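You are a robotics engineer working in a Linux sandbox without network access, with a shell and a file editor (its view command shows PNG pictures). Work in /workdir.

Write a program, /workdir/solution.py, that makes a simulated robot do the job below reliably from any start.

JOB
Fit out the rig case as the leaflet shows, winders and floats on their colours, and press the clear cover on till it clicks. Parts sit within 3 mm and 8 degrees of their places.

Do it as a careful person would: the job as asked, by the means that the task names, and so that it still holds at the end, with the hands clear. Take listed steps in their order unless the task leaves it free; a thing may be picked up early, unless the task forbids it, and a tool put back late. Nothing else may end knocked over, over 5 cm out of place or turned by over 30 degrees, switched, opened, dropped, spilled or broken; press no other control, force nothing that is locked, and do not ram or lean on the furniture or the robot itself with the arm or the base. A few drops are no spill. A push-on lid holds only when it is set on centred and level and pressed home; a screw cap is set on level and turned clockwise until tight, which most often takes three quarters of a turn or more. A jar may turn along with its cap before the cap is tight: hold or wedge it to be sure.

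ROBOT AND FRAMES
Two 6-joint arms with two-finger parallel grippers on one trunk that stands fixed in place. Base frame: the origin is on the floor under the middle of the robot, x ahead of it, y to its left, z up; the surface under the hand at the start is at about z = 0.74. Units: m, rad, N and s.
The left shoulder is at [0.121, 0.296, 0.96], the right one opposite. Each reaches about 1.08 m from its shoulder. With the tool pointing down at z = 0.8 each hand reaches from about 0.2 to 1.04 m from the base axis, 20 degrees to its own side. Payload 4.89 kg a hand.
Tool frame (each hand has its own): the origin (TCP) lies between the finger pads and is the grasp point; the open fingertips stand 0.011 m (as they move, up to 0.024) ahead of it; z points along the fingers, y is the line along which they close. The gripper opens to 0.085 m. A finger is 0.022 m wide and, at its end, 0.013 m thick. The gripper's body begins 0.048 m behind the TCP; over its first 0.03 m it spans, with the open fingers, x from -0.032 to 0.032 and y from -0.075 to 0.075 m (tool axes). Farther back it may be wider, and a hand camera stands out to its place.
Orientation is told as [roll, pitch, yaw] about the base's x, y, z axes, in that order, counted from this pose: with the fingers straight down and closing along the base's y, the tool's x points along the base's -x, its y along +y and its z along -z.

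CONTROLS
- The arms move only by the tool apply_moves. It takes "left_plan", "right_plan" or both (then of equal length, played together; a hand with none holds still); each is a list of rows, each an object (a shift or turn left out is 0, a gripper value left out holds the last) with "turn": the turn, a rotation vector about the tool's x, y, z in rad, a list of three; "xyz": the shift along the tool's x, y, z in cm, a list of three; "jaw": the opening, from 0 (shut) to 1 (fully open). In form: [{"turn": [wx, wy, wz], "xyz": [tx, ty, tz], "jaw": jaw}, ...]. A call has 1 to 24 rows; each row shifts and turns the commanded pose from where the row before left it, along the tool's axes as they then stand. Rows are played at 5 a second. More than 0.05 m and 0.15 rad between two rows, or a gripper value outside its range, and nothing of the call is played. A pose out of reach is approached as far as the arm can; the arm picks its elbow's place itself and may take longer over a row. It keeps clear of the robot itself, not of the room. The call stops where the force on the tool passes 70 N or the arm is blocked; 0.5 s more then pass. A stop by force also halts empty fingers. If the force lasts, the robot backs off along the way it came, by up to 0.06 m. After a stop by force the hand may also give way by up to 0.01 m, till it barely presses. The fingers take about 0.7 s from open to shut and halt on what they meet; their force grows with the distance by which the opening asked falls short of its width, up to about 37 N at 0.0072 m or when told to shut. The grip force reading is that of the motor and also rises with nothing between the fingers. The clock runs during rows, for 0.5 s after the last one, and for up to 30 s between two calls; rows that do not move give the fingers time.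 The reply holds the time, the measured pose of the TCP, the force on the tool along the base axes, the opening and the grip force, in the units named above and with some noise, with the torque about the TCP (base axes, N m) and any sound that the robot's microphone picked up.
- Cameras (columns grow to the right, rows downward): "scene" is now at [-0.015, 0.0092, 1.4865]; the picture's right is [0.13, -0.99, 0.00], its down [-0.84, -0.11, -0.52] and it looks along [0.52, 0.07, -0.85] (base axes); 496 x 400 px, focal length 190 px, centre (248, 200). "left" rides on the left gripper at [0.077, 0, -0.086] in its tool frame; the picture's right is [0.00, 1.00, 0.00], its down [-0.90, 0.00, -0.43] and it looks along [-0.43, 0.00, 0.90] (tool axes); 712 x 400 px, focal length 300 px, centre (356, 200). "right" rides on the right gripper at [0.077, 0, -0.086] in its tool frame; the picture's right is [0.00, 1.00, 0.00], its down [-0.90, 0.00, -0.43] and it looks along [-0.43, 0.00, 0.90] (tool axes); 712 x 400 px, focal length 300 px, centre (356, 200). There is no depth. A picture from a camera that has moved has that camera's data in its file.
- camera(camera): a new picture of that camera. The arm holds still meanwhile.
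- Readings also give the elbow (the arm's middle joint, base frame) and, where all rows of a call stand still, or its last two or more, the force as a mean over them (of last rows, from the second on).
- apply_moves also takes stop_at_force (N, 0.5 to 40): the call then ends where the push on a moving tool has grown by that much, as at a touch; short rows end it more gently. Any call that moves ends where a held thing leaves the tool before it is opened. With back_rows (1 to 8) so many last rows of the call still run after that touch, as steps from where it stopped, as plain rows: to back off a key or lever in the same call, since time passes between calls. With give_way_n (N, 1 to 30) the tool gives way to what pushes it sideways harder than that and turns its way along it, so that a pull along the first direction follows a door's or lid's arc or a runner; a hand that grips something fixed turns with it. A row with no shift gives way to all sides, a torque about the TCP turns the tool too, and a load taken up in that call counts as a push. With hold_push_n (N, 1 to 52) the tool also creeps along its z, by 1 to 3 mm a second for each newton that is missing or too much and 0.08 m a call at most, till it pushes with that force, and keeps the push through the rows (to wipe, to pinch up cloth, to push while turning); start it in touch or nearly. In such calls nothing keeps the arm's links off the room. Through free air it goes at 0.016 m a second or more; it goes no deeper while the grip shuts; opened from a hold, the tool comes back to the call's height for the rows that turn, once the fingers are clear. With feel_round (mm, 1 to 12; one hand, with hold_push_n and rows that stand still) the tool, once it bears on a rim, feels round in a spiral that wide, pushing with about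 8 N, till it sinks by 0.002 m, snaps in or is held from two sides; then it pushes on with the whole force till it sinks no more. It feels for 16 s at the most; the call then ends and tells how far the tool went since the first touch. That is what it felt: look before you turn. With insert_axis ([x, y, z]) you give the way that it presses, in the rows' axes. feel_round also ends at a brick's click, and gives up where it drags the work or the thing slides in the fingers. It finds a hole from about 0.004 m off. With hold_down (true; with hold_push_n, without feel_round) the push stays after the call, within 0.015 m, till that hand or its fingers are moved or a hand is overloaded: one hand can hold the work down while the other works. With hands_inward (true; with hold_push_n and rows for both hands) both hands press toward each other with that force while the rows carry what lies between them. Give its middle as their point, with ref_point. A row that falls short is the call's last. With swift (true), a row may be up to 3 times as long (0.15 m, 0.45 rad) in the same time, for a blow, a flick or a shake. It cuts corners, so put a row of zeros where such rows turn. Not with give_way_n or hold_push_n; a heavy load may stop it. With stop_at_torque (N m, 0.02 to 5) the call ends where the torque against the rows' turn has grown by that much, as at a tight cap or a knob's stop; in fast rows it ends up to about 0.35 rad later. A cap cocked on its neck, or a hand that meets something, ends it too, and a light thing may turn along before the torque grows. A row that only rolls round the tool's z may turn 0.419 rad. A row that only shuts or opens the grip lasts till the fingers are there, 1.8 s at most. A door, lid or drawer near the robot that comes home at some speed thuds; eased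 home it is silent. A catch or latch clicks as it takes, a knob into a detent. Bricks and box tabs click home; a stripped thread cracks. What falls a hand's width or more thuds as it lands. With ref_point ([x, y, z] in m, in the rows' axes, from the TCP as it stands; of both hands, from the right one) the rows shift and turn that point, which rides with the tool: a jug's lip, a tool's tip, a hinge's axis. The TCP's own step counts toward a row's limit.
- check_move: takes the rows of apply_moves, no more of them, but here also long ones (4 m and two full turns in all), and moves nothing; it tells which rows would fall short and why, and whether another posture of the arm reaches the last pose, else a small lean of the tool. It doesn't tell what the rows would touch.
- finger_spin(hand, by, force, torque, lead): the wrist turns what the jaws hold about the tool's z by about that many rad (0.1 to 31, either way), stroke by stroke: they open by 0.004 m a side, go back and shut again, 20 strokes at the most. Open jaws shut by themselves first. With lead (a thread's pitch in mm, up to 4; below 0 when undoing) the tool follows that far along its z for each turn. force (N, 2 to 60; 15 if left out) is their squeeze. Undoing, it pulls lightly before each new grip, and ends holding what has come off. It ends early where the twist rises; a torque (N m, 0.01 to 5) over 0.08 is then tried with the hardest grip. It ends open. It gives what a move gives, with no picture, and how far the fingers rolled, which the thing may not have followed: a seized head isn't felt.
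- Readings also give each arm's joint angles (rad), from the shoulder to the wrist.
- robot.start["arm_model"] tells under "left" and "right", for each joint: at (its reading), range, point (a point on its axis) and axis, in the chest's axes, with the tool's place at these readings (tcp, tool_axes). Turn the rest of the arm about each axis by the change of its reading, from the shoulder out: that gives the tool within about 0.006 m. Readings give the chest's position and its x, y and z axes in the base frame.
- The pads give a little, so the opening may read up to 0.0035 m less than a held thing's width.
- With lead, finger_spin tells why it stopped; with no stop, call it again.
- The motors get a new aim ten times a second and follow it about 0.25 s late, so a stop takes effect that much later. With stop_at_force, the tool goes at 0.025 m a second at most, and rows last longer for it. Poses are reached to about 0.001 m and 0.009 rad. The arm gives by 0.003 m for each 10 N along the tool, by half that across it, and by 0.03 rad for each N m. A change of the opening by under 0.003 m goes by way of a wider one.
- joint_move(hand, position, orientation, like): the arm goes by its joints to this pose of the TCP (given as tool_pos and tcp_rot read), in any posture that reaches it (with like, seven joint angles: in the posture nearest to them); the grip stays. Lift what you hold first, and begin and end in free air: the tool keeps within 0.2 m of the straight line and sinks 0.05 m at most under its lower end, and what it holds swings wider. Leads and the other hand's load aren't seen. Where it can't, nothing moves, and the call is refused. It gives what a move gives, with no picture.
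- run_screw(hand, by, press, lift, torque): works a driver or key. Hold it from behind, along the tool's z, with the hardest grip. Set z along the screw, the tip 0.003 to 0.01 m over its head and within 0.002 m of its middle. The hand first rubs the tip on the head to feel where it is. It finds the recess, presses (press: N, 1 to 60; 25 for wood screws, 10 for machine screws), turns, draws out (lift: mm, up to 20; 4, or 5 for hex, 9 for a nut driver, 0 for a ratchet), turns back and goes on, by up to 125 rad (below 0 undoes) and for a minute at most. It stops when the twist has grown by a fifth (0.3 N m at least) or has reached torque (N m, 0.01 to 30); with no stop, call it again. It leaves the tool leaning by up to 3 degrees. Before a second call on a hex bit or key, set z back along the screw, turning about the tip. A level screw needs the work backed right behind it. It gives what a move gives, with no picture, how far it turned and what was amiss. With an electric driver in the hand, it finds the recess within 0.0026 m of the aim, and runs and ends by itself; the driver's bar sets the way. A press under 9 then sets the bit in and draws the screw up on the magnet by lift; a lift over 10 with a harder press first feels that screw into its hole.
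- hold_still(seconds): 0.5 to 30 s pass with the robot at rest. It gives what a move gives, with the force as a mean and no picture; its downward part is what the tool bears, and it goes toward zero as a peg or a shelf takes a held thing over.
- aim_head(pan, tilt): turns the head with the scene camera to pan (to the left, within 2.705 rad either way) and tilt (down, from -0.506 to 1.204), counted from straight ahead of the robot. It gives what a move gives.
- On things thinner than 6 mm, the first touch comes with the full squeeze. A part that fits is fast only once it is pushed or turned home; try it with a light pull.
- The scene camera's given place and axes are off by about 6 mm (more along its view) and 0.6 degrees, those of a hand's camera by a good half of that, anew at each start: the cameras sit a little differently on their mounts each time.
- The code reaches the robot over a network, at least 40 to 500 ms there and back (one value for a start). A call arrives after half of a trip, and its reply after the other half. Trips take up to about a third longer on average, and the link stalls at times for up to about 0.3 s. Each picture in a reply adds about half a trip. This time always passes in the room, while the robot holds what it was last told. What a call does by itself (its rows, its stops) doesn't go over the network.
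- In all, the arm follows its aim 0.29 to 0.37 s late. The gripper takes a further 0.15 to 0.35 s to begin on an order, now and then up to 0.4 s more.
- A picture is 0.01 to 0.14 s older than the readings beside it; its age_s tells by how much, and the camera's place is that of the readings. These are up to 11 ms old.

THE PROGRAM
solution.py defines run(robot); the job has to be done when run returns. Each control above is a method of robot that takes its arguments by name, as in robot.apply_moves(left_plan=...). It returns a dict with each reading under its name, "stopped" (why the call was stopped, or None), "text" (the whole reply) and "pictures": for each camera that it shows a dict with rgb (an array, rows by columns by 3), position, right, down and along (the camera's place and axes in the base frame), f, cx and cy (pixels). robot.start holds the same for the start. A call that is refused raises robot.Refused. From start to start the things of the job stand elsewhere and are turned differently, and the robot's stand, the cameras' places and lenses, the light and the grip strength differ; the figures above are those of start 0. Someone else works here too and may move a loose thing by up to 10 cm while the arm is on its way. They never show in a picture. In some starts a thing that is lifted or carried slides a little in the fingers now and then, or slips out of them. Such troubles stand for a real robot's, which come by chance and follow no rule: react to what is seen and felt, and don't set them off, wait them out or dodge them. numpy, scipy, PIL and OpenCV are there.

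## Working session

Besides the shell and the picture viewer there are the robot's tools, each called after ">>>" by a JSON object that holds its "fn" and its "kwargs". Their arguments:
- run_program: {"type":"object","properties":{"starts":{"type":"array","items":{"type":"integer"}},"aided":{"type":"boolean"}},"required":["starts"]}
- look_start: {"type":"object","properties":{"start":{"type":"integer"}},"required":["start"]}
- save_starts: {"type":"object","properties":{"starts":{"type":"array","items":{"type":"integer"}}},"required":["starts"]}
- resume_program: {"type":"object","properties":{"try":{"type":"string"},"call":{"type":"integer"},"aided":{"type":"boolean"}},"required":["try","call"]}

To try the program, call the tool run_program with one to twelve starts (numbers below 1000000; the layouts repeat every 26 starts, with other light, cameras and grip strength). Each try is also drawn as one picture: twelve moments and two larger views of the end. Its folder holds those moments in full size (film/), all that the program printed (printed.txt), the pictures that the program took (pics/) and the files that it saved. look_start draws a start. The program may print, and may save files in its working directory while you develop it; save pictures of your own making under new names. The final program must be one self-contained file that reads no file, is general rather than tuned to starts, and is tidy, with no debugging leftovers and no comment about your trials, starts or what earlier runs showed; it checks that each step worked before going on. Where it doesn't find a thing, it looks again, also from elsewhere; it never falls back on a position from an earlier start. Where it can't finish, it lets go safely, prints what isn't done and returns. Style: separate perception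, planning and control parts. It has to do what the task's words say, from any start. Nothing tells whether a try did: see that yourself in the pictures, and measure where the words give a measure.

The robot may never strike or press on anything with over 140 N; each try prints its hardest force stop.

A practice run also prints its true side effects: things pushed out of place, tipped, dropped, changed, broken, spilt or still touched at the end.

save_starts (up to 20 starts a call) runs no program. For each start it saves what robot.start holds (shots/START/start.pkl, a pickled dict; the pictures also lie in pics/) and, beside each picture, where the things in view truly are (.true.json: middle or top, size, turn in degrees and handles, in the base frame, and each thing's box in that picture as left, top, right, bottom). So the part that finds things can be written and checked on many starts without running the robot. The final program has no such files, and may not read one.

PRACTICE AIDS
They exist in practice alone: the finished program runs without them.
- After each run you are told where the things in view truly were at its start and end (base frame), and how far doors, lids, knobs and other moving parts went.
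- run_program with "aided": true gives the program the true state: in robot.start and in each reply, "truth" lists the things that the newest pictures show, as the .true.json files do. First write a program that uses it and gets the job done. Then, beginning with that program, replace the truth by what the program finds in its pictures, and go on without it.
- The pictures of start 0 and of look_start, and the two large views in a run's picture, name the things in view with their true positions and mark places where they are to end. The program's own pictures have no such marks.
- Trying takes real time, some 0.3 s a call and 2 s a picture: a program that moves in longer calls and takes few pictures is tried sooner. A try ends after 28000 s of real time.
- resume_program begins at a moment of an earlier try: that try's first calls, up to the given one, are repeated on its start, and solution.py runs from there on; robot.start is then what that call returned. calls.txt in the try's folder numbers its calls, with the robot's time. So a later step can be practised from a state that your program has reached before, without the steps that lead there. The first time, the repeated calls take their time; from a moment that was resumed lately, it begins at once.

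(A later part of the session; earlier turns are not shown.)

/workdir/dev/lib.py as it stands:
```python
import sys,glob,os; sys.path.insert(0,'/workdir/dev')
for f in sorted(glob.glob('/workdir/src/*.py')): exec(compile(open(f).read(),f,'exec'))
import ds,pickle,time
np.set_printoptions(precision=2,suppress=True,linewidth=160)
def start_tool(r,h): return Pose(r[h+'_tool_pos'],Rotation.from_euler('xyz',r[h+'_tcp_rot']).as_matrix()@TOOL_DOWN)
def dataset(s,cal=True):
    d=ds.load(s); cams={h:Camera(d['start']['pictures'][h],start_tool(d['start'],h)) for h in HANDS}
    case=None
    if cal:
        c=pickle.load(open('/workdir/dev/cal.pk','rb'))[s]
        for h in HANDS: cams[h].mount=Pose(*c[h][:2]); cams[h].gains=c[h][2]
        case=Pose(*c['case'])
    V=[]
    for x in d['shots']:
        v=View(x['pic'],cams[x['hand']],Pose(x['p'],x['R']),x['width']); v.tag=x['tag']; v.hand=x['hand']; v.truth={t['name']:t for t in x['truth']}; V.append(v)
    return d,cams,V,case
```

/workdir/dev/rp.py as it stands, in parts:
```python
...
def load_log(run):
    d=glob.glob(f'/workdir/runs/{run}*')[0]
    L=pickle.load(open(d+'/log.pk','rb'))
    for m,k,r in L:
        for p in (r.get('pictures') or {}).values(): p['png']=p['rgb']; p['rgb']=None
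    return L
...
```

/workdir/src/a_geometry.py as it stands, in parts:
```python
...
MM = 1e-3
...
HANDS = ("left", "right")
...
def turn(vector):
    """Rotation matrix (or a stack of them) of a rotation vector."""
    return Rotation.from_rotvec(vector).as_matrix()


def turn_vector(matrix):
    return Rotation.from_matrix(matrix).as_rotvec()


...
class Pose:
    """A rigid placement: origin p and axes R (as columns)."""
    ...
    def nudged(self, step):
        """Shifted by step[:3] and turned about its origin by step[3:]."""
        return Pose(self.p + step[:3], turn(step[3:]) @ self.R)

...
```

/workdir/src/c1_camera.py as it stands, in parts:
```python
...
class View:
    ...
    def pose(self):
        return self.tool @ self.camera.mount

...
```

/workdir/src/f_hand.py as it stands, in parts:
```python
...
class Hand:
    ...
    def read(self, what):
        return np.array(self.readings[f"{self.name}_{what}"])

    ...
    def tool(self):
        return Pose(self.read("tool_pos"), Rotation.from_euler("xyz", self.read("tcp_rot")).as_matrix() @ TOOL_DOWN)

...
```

View /workdir/v/a.png

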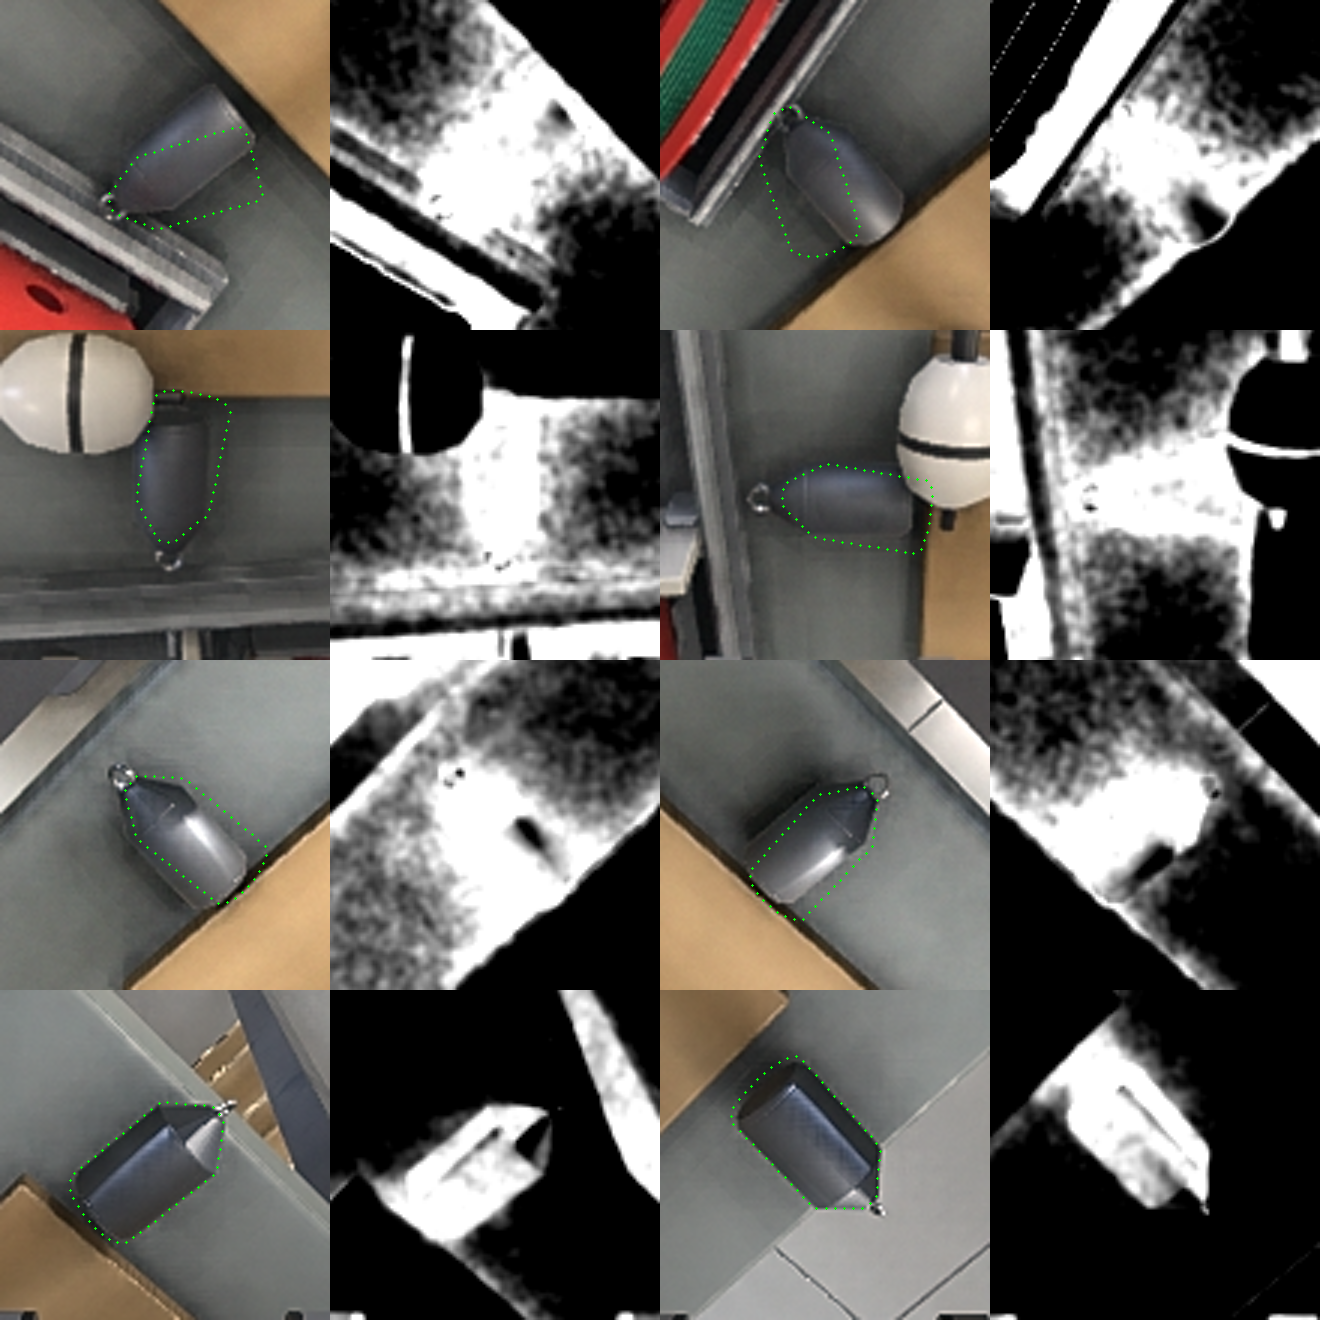

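```bash
cd /workdir; cat > /tmp/kf.py <<'EOF'
class Aim:
    """The pose that the robot is told to hold. The arm misses it a little, so it is estimated (Kalman)."""

    def __init__(self, tool):
        self.pose, self.spread = tool, np.diag([1 * MM] * 3 + [0.003] * 3) ** 2

    def move(self, pose):
        """Rows are relative, so an error in the turn carries over into the place."""
        carry = np.eye(6)
        carry[:3, 3:] = np.cross(pose.p - self.pose.p, np.eye(3))
        self.pose = pose
        self.spread = carry @ self.spread @ carry.T + np.diag([0.05 * MM] * 3 + [1e-4] * 3) ** 2

    def halt(self, tool):
        """A touch ended a descent where the tool now is."""
        self.move(Pose([*self.pose.p[:2], tool.p[2]], self.pose.R))
        self.spread[2, 2] += MM ** 2

    def observe(self, tool, scatter):
        miss = np.r_[tool.p - self.pose.p, turn_vector(tool.R @ self.pose.R.T)]
        gain = self.spread @ np.linalg.inv(self.spread + np.diag([scatter] * 3 + [0.0025] * 3) ** 2)
        self.pose = self.pose.nudged(gain @ miss)
        self.spread = self.spread - gain @ self.spread
EOF
cat > dev/t_kf.py <<'EOF'
exec(open('/workdir/dev/rp.py').read()); exec(open('/tmp/kf.py').read())
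I=[]
for run in ('016_start53','016_start66','016_start69','016_start67'):
  L=load_log(run)
  for h in HANDS:
    A=Aim(start_tool(L[0][2],h)); since=99
    for i,(m,k,r) in enumerate(L):
        if m!='apply_moves' or h+'_plan' not in k: continue
        rows=k[h+'_plan']; t=start_tool(r,h); c=A.pose
        for w in rows: c=c@Pose(np.array(w.get('xyz',[0,0,0]))/100,turn(w.get('turn',[0,0,0])))
        mv=[np.linalg.norm(w['xyz'])/100 for w in rows if 'xyz' in w]
        if r['stopped']:
            if 'as much as' in r['stopped']: A.halt(t); since=0
            else: A=Aim(t)
            continue
        if not mv: continue
        A.move(c); I.append((mv[-1],since,*((t.p-c.p)*1000),*(turn_vector(t.R@c.R.T)*1000))); since+=1
        A.observe(t,0.6*MM+0.025*mv[-1])
I=np.array(I)
for a,b in ((0,0.0015),(0.0015,0.003),(0.003,0.006),(0.006,0.015),(0.015,0.03),(0.03,0.06)):
    k=(I[:,0]>=a)&(I[:,0]<b); print(a,b,k.sum(),I[k,2:].std(0),I[k,2:5].mean(0),np.percentile(np.hypot(I[k,2],I[k,3]),[50,90,98]))
k=I[:,1]==0; print('after halt',I[k,2:].mean(0),I[k,2:].std(0))
EOF
python3 dev/t_kf.py
```

```text
0 0.0015 187 [1.05 0.87 1.37 2.82 3.04 3.04] [0.12 0.01 0.17] [0.86 1.88 3.41]
0.0015 0.003 110 [1.   0.76 0.75 2.74 3.03 2.87] [ 0.02 -0.02  0.17] [0.85 2.21 3.06]
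0.003 0.006 161 [1.19 1.01 0.94 2.84 3.24 3.  ] [ 0.15 -0.03  0.12] [0.94 2.53 3.8 ]
0.006 0.015 161 [1.21 0.93 1.45 2.56 3.09 2.84] [-0.04  0.07 -0.03] [1.1  2.28 3.7 ]
0.015 0.03 43 [1.02 1.01 1.21 2.14 2.93 2.78] [0.16 0.21 0.12] [1.36 1.96 2.59]
0.03 0.06 203 [1.87 1.68 1.73 2.48 2.68 2.85] [ 0.04 -0.16  0.04] [1.77 3.99 5.74]
after halt [-0.14  0.06  0.17  0.11 -0.05  0.11] [1.43 1.07 1.99 3.04 3.51 2.88]
```

```bash
cd /workdir; cat > dev/t_kf2.py <<'EOF'
exec(open('/workdir/dev/rp.py').read()); exec(open('/tmp/kf.py').read())
run,h,a,b=sys.argv[1],sys.argv[2],int(sys.argv[3]),int(sys.argv[4])
L=load_log(run); A=Aim(start_tool(L[0][2],h)); np.set_printoptions(precision=1)
for i,(m,k,r) in enumerate(L[:b]):
    if m!='apply_moves' or h+'_plan' not in k: continue
    rows=k[h+'_plan']; t=start_tool(r,h); c=A.pose; c0=c
    for w in rows: c=c@Pose(np.array(w.get('xyz',[0,0,0]))/100,turn(w.get('turn',[0,0,0])))
    mv=[np.linalg.norm(w['xyz'])/100 for w in rows if 'xyz' in w]
    if i>=a: print(i,len(mv),'G' if 'stop_at_force' in k else ' ','S' if r['stopped'] else ' ','move',((c.p-c0.p)*1000).round(0),'turn',round(np.degrees(np.linalg.norm(turn_vector(c.R@c0.R.T)))),'inn',((t.p-c.p)*1000),turn_vector(t.R@c.R.T)*1000)
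    if r['stopped']:
        if 'as much as' in r['stopped']: A.halt(t)
        else: A=Aim(t)
        continue
    if not mv: continue
    A.move(c); A.observe(t,0.6*MM+0.025*mv[-1])
EOF
python3 dev/t_kf2.py 016_start66 left 125 235
```

```text
125 4     move [-0. -0. 43.] turn 0 inn [ 1.1  1.  -0.5] [1.3 0.6 0.9]
128 18     move [-68. 450.   9.] turn 124 inn [ 0.8 -0.6 -1.2] [0.6 1.3 4.2]
131 13     move [-0.  1.  2.] turn 90 inn [-0.4 -0.5 -0.1] [-0.8 -0.2  0.7]
133 0     move [0. 0. 0.] turn 0 inn [-0.4 -0.5 -0.1] [-0.8 -0.2  0.6]
137 2     move [ 1.  0. -9.] turn 10 inn [-0.7  0.4 -0.7] [-0.1  0.2  0.4]
139 9 G   move [  0.  -0. -42.] turn 0 inn [0.  0.2 0.5] [-0.2  0.1 -0.1]
140 9 G   move [  0.  -0. -20.] turn 0 inn [-2.2 -0.2 -0.7] [ 0.9  1.7 -0.1]
141 0     move [0. 0. 0.] turn 0 inn [-2.  -0.2 -0.5] [0.9 1.6 7.7]
143 8     move [-0.  0. 93.] turn 0 inn [-1.3  0.5 -0.8] [0.9 1.6 7.7]
145 8     move [ 107. -326.    1.] turn 45 inn [-0.8 -0.2  0.3] [-0.5  3.3  8.4]
147 1     move [2. 2. 0.] turn 0 inn [-0.1 -0.5  0.2] [-1.8  5.   0.8]
148 13 G   move [  0.   0. -64.] turn 0 inn [-0.   0.1 -0.5] [-1.9  5.  -0.4]
150 23 G S move [  0.  -0. -27.] turn 0 inn [0.  0.  2.7] [-1.9  4.8 -0.3]
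151 0     move [0. 0. 0.] turn 0 inn [ 0.4 -0.3  0.1] [-1.9  4.8 -0.3]
152 5     move [-0. -0. 57.] turn 0 inn [ 1.1  0.7 -0.1] [-1.9  4.8 -0.3]
155 8     move [249. 253.  10.] turn 55 inn [-2.2 -0.2 -1.4] [3.1 3.9 8. ]
158 13     move [ 3.  1. -0.] turn 90 inn [-0.2  0.6 -1.2] [0.2 0.9 0.3]
160 0     move [0. 0. 0.] turn 0 inn [-0.2  0.5 -0.6] [0.3 0.8 0.2]
164 14     move [-2. -1. -9.] turn 97 inn [0.6 0.  1.2] [ 1.3 -0.6  3.7]
166 9 G   move [ -0.   0. -41.] turn 0 inn [ 0.3 -0.2 -0.3] [ 1.4 -0.8  4.1]
167 9 G   move [  0.  -0. -20.] turn 0 inn [ 0.7  1.  -0.2] [ 1.4 -0.7  4. ]
168 0     move [0. 0. 0.] turn 0 inn [ 0.6  0.9 -0. ] [ 1.3 -0.7  3.8]
170 8     move [-0.  0. 93.] turn 0 inn [-0.6  0.2  0.3] [ 1.3 -0.7  3.8]
172 9     move [-243. -287.   -0.] turn 64 inn [-0.9 -1.9  1.6] [ 3.1 -2.  -2.2]
174 1     move [ 1.  2. -0.] turn 0 inn [-0.8 -1.8  1.6] [-1.7 -2.8  3.1]
175 14 G   move [ -0.  -0. -65.] turn 0 inn [0.2 0.3 1.3] [-2.2 -2.9  3.7]
177 23 G S move [ -0.   0. -27.] turn 0 inn [ 0.5 -1.   4.1] [-2.4 -0.9  4.3]
178 0     move [0. 0. 0.] turn 0 inn [ 0.4 -0.1  0.1] [-2.4 -0.9  3.6]
179 5     move [ 0.  0. 55.] turn 0 inn [ 0.7  0.3 -0.4] [-2.  -2.9  3.6]
182 10     move [-14. 429.  10.] turn 56 inn [-0.8  0.6  0.9] [ 2.3 -4.2  4.8]
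185 13     move [-0. -0. -2.] turn 90 inn [ 0.3  0.5 -0.5] [ 0.1 -1.9 -0.7]
187 0     move [0. 0. 0.] turn 0 inn [ 0.3  0.4 -0.2] [ 0.1 -1.8 -0.7]
191 6     move [-1. -9. -9.] turn 37 inn [0.3 0.3 0. ] [ 0.4 -0.1 -0.3]
193 7 G   move [ -0.  -0. -31.] turn 0 inn [ 0.5 -0.1  0.3] [ 2.1  0.2 -0.9]
194 9 G   move [ -0.  -0. -20.] turn 0 inn [0.5 0.3 0.1] [ 0.1  0.5 -0.8]
195 0     move [0. 0. 0.] turn 0 inn [0.5 0.1 0.1] [ 0.1  0.5 -0.8]
197 7     move [ 0.  0. 82.] turn 0 inn [-0.2  0.9 -0.3] [ 2.   0.2 -0.8]
199 11     move [  19. -455.    1.] turn 72 inn [ 1.6  0.9 -1.2] [-0.1 -0.9  2.5]
201 1     move [-0.  1. -0.] turn 0 inn [ 1.9  0.3 -1. ] [-0.4 -0.6  1. ]
202 13 G   move [ -0.  -0. -63.] turn 0 inn [ 0.4 -0.4  1. ] [-0.8 -0.4  0.4]
204 23 G S move [  0.   0. -27.] turn 0 inn [0.9 0.1 2.8] [-0.6 -0.3  2.4]
205 0     move [0. 0. 0.] turn 0 inn [1.  0.  0.1] [-0.6 -0.3  2.4]
206 5     move [ 0.  0. 56.] turn 0 inn [ 1.7  1.2 -0.1] [-0.6 -0.3  2.4]
209 8     move [177. 245.   8.] turn 55 inn [-0.4  2.   1.5] [1.5 4.6 3.4]
212 13     move [ 0. -0. -0.] turn 90 inn [ 0.1  0.7 -0.4] [-4.1  1.1  0.6]
214 0     move [0. 0. 0.] turn 0 inn [ 0.1  0.5 -0.2] [-3.9  1.1  0.6]
218 18     move [-0.  0. -9.] turn 124 inn [ 0.   0.1 -0.6] [-1.2  6.6  1.8]
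220 7 G   move [  0.   0. -32.] turn 0 inn [-0.9 -0.4 -0.4] [-3.1  1.   1.7]
221 9 G   move [  0.  -0. -20.] turn 0 inn [-0.4  0.6 -0. ] [-3.   0.9  1.6]
222 0     move [0. 0. 0.] turn 0 inn [-0.4  0.6  0.1] [-2.9  0.9  1.6]
224 7     move [ 0.  0. 82.] turn 0 inn [ 0.  -0.7  0.5] [-2.9  0.9  1.6]
226 13     move [-170. -279.   -0.] turn 89 inn [ 0.5 -1.6  1.1] [-2.5  4.7 -0.5]
228 13 G   move [ -0.   0. -63.] turn 0 inn [ 1.   0.  -0.7] [-2.7  5.2 -1.6]
230 23 G S move [  0.   0. -27.] turn 0 inn [ 1.  -0.3  3.8] [-2.3  3.1 -1.6]
231 0     move [0. 0. 0.] turn 0 inn [1.2 0.1 0. ] [-2.7  5.  -1.6]
232 5     move [-0. -0. 56.] turn 0 inn [ 0.2  0.8 -0.1] [-2.7  5.  -1.6]
```

```bash
cd /workdir; ls; wc -l src/*.py; cat build.sh; cat dev/wrap.py; cat /tmp/kf.py
```

```text
build.sh
dev
pics
runs
shots
solution.py
src
start0
tab.py
v
   90 src/a_geometry.py
   62 src/b1_models.py
   67 src/b2_shapes.py
   39 src/b3_places.py
  171 src/c1_camera.py
   90 src/c2_case.py
  158 src/c3_things.py
  193 src/c4_scene.py
   93 src/d_kinematics.py
   77 src/e1_terrain.py
  195 src/e2_grasps.py
  134 src/f_hand.py
  185 src/g_lookout.py
  141 src/h_job.py
 1695 total
#!/bin/bash
cd /workdir
if [ "$1" = final ]; then cat src/*.py | grep -v '#DBG' > solution.py; else cat src/*.py dev/wrap.py > solution.py; fi
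python3 -c "compile(open('solution.py').read(),'s','exec')"; wc -l solution.py


import pickle, traceback, time
np.set_printoptions(precision=2, suppress=True, linewidth=200)
_log = []; _truth = {}; _T = {"n": 0}
_names = {"spare hook tub": "tub", "clear cover": "cover"}
def note(what, name, score, pose):
    t = _truth.get(name)
    if pose is None: print(f"  [{_T['n']}]", what, name, "none"); return
    o = f"  [{_T['n']}] {what} {name} {score:.2f} at {(pose.p*1000).round(1)} tilt {np.degrees(np.arccos(np.clip(pose.axis[2],-1,1))):.1f} yaw {np.degrees(pose.yaw):.1f}"
    if t: o += f" | err {((pose.p-t['centre'])*1000).round(1)} true tilt {t['tilt']} yaw {t['yaw']}"
    print(o)
class _Rec:
    def __init__(s, r): s.r = r; s.start = r.start; s.Refused = r.Refused; s.keep("start", {}, r.start)
    def keep(s, m, k, rep):
        d = dict(rep)
        if d.get("pictures"): d["pictures"] = {c: {**p, "rgb": cv2.imencode(".png", np.asarray(p["rgb"]))[1]} for c, p in d["pictures"].items()}
        for t in d.get("truth") or []: _truth[_names.get(t["name"], t["name"].replace("rig ", ""))] = t
        _log.append((m, k, d)); _T["n"] = len(_log) - 1
        if m == "apply_moves" and (rep["stopped"] and "stop_at_force" not in k): print(f"  [{_T['n']}] STOP", rep["stopped"])
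        if m == "apply_moves":
            for key in rep:
                if "sound" in key or "hear" in key: print(f"  [{_T['n']}] SOUND", rep[key])
    def __getattr__(s, m):
        def f(**k):
            rep = getattr(s.r, m)(**k); s.keep(m, k, rep); return rep
        return f
_run = run
def run(robot):
    import builtins
    out = open("log.txt", "w"); real = builtins.print
    def both(*a, **k):
        real(*a, file=out, flush=True)
        if not str(a[0]).startswith((" ", "ca")): real(*a)
    globals()["print"] = both
    try: _run(_Rec(robot))
    except Exception: both("CRASH " + traceback.format_exc()[-1500:])
    finally:
        pickle.dump(_log, open("log.pk", "wb")); both(" cpu", round(time.process_time()))
class Aim:
    """The pose that the robot is told to hold. The arm misses it a little, so it is estimated (Kalman)."""

    def __init__(self, tool):
        self.pose, self.spread = tool, np.diag([1 * MM] * 3 + [0.003] * 3) ** 2

    def move(self, pose):
        """Rows are relative, so an error in the turn carries over into the place."""
        carry = np.eye(6)
        carry[:3, 3:] = np.cross(pose.p - self.pose.p, np.eye(3))
        self.pose = pose
        self.spread = carry @ self.spread @ carry.T + np.diag([0.05 * MM] * 3 + [1e-4] * 3) ** 2

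    def halt(self, tool):
        """A touch ended a descent where the tool now is."""
        self.move(Pose([*self.pose.p[:2], tool.p[2]], self.pose.R))
        self.spread[2, 2] += MM ** 2

    def observe(self, tool, scatter):
        miss = np.r_[tool.p - self.pose.p, turn_vector(tool.R @ self.pose.R.T)]
        gain = self.spread @ np.linalg.inv(self.spread + np.diag([scatter] * 3 + [0.0025] * 3) ** 2)
        self.pose = self.pose.nudged(gain @ miss)
        self.spread = self.spread - gain @ self.spread
```

```bash
cd /workdir; cat src/a_*.py src/b1*.py src/b2*.py src/b3*.py
```

```text
import functools
import itertools

import cv2
import numpy as np
from scipy.spatial.transform import Rotation

MM = 1e-3
UP = np.array([0.0, 0.0, 1.0])
TOOL_DOWN = np.diag([-1.0, 1.0, -1.0])
HANDS = ("left", "right")


# ---------------------------------------------------------------- geometry

def unit(v):
    v = np.asarray(v, float)
    return v / np.maximum(np.linalg.norm(v, axis=-1, keepdims=True), 1e-12)


def wrap(angle):
    return (angle + np.pi) % (2 * np.pi) - np.pi


def turn(vector):
    """Rotation matrix (or a stack of them) of a rotation vector."""
    return Rotation.from_rotvec(vector).as_matrix()


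def turn_vector(matrix):
    return Rotation.from_matrix(matrix).as_rotvec()


def yawed(angle):
    return turn(np.multiply.outer(angle, UP))


def swing(source, target):
    """Rotation vector of the shortest turn from one direction to another."""
    axis = np.cross(source, target)
    sine = np.linalg.norm(axis)
    if sine < 1e-9:
        if np.dot(source, target) > 0:
            return np.zeros(3)
        return np.pi * unit(np.cross(source, np.eye(3)[np.argmin(np.abs(source))]))
    return axis / sine * np.arctan2(sine, np.dot(source, target))


def angle_between(a, b):
    return float(np.arccos(np.clip(np.dot(unit(a), unit(b)), -1, 1)))


class Pose:
    """A rigid placement: origin p and axes R (as columns)."""

    def __init__(self, p=(0, 0, 0), R=None):
        self.p = np.array(p, float)
        self.R = np.eye(3) if R is None else np.array(R, float)

    def __matmul__(self, other):
        return Pose(self.p + self.R @ other.p, self.R @ other.R)

    def inverse(self):
        return Pose(-self.R.T @ self.p, self.R.T)

    def outward(self, points):
        """Own coordinates to outer ones."""
        return np.asarray(points) @ self.R.T + self.p

    def inward(self, points):
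        return (np.asarray(points) - self.p) @ self.R

    def shifted(self, shift):
        return Pose(self.p + shift, self.R)

    def nudged(self, step):
        """Shifted by step[:3] and turned about its origin by step[3:]."""
        return Pose(self.p + step[:3], turn(step[3:]) @ self.R)

    @property
    def axis(self):
        return self.R[:, 2]

    @property
    def yaw(self):
        return float(np.arctan2(self.R[1, 0], self.R[0, 0]))


def level_pose(x, y, z, yaw):
    return Pose([x, y, z], yawed(yaw))


# ---------------------------------------------------------------- shapes of the things

TABLE = 0.74
FULL_OPENING = 0.085

# The case, in mm from its middle on the table. Rings are x, y, top and outer radius.
CUPS = np.array([[-93.1, -38, 21.5, 11.15], [-56, -38, 21.5, 13.15], [-15, -38, 21.5, 15.15]])
POSTS = np.array([[50, -38, 19.5, 8.1], [92, -38, 19.5, 8.1]])
TUB_RING = np.array([87, 36, 17.5, 25.2])
RINGS = np.vstack([CUPS, POSTS, TUB_RING])
POCKETS = np.array([[-97.0 + 34 * k, 36] for k in range(5)])
POCKET_SIDE = (11.5, 20.0, 22.4)
RIM = (119.8, 71.9, 22.7)


def circle(count):
    angles = np.arange(count) * 2 * np.pi / count
    return np.stack([np.cos(angles), np.sin(angles), np.zeros(count)], 1)


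def case_edges():
    """Points on the outer top edges of the case's walls, with their outward directions."""
    points, outward = [], []
    for x, y, top, radius in RINGS:
        rays = circle(int(3 * radius) + 8)
        points.append([x, y, top] + radius * rays)
        outward.append(rays)

    def straight(middle, direction, half, spacing):
        along = np.cross(UP, direction)
        points.append(middle + np.outer(np.arange(-half, half + 0.01, spacing), along))
        outward.append(np.tile(direction, (len(points[-1]), 1)))

    for sign in (-1.0, 1.0):
        straight([sign * RIM[0], 0, RIM[2]], [sign, 0, 0], 65, 5)
        straight([0, sign * RIM[1], RIM[2]], [0, sign, 0], 115, 5)
        for x, y in POCKETS:
            straight([x + sign * POCKET_SIDE[0], y, POCKET_SIDE[2]], [sign, 0, 0], 16, 4)
    return np.vstack(points) * MM, np.vstack(outward)


def box_corners(low, high):
    return np.array(list(itertools.product(*zip(low, high))), float)


def fingertip_lead(opening):
    """How far the fingertips stand ahead of the TCP at this opening."""
    sine = (opening / 2 - 5.2 * MM) / (57.15 * MM)
    return 24.4 * MM - 57.15 * MM * (1 - np.sqrt(1 - sine ** 2))


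def finger_boxes(opening):
    """Boxes (low and high corner, tool frame) round both fingers and their links."""
    pad, tip = opening / 2 / MM, fingertip_lead(opening) / MM
    boxes = [((-11, pad, tip - 6), (11, pad + 10, tip)),
             ((-11, pad, tip - 42), (11, pad + 13, tip - 6)),
             ((-18, max(pad - 6, 0), tip - 58), (18, pad + 33, tip - 40)),
             ((-19, 0, -100), (19, max(pad + 33, 66), tip - 54))]
    mirrored = [((a[0], -b[1], a[2]), (b[0], -a[1], b[2])) for a, b in boxes]
    return np.array(boxes + mirrored) * MM


def lathe(profile):
    """Points on the rings of a profile of (radius, height) in mm."""
    return np.vstack([radius * circle(40) + [0, 0, height] for radius, height in profile]) * MM


def block(length, width, low, high):
    return box_corners((-length / 2, -width / 2, low), (length / 2, width / 2, high)) * MM


class Shape:
    """A thing's form round its middle: convex pieces, each with the paints that it shows.

    Round things have their axis along z, long ones their length along x."""

    def __init__(self, kind, size, pieces):
        self.kind, self.pieces = kind, pieces
        self.size = np.array(size) * MM
        self.points = np.vstack([points for points, _ in pieces])
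        self.reach = np.linalg.norm(self.points, axis=1).max()
        self.round = kind in ("winder", "tub", "sinker", "float")

    def depth(self, axes):
        """How far it reaches below its middle when turned like this."""
        return -(self.points @ axes[2]).min()


def winder(colour):
    profile = [(25.2, -8), (26, -7.2), (26, 7.2), (25.2, 8)]
    return Shape("winder", (52, 52, 16), [(lathe(profile), (colour, "line"))])


def sinker(diameter):
    radius, half = diameter / 2, 11 + diameter / 2
    profile = [(radius - 1, -half), (radius, 1 - half), (radius, half - 14), (2.5, half - 5)]
    return Shape("sinker", (diameter, diameter, 2 * half), [(lathe(profile), ("lead",))])


def bobber(colour):
    body = [(3, -13), (9, -7.5), (12.4, 1), (12.4, 9), (9, 17.5), (3, 22)]
    return Shape("float", (25, 25, 54), [(lathe(body), (colour,)),
                                         (lathe([(2.5, -27), (2.5, -13)]), ("black",)),
                                         (lathe([(1.5, 22), (1.5, 27)]), ("black",))])


def divider(length):
    return Shape("divider", (length, 4, 42), [(block(length, 4, -21, 21), ("white", "pale"))])


SHAPES = {
    "long divider": divider(231),
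    "short divider": divider(65),
    **{f"{colour} winder": winder(colour) for colour in ("red", "orange", "yellow", "green", "blue")},
    "tub": Shape("tub", (42, 42, 34), [(lathe([(21, 10), (21, 17)]), ("blue",)),
                                       (lathe([(20, -17), (20, 10)]), ("white", "pale"))]),
    "small sinker": sinker(14),
    "medium sinker": sinker(18),
    "large sinker": sinker(22),
    "orange float": bobber("orange"),
    "white float": bobber("white"),
    "cover": Shape("cover", (247, 151, 84), [(block(88, 16, 30, 42), ("black",))]),
}
BOARD = Shape("board", (340, 280, 9), [(block(340, 280, 0, 9), ("wood",))])
BOARD_TOP = TABLE + 9 * MM
HOLDERS = {"long divider": (0.0, 0.02, 0.03), "short divider": (-0.07, -0.105, 0.03)}
LEAFLET_WIDTH, LEAFLET_DEPTH, LEAFLET_HEIGHT = 0.42, 0.19, 0.265

# The board's holders as boxes: middle x and y, half length, half width and top, in mm.
BOARD_FIXTURES = ([(x, 95, 12.5, 25, 27) for x in (-110, -55, 0, 55, 110)]
                  + [(x, -38, 8.5, 8.5, 27) for x in (-64, 128)]
                  + [(x, -38, radius, radius, 19) for x, radius in ((-128, 13), (0, 11), (64, 15))]
                  + [(x, 20, 8, 7, 26) for x in (-110, 110)]
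                  + [(-70, -105, 35, 7, 26)])
CASE_BLOCK = block(247, 151, 0, 24)
COVER_BLOCK = block(247, 151, -42, 20)
CASE_FLOOR = 5
WINDER_COLOURS = ("red", "orange", "yellow", "green", "blue")
FLOAT_COLOURS = ("orange", "white")
SINKERS = ("small sinker", "medium sinker", "large sinker")
SHORT_FALL = {"small sinker": 7.5 * MM, "medium sinker": 3.5 * MM}


def upright(shape):
    """The axes of a thing that stands as it does in the case."""
    return turn([0, np.pi / 2, 0]) if shape.kind == "winder" else np.eye(3)


def bulk(name):
    """Points round all of a thing, also where it is clear."""
    return np.vstack([COVER_BLOCK, SHAPES[name].points]) if name == "cover" else SHAPES[name].points


def seats(pocket_colours, post_colours):
    """Each thing's place in the case, given the colours of the pockets and posts in their order."""
    spots = {"long divider": (0, 0), "short divider": (17.5, -35), "tub": TUB_RING[:2], "cover": (0, 0),
             **dict(zip(SINKERS, CUPS[:, :2])),
             **{f"{colour} winder": spot for colour, spot in zip(pocket_colours, POCKETS)},
             **{f"{colour} float": spot for colour, spot in zip(post_colours, POSTS[:, :2])}}
    places = {}
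    for name, spot in spots.items():
        shape = SHAPES[name]
        axes = yawed(np.pi / 2) if name == "short divider" else upright(shape)
        height = (shape.size[2] / 2 + 21 * MM if name == "cover" else shape.depth(axes) + CASE_FLOOR * MM)
        places[name] = Pose([*np.multiply(spot, MM), height], axes)
    return places
```

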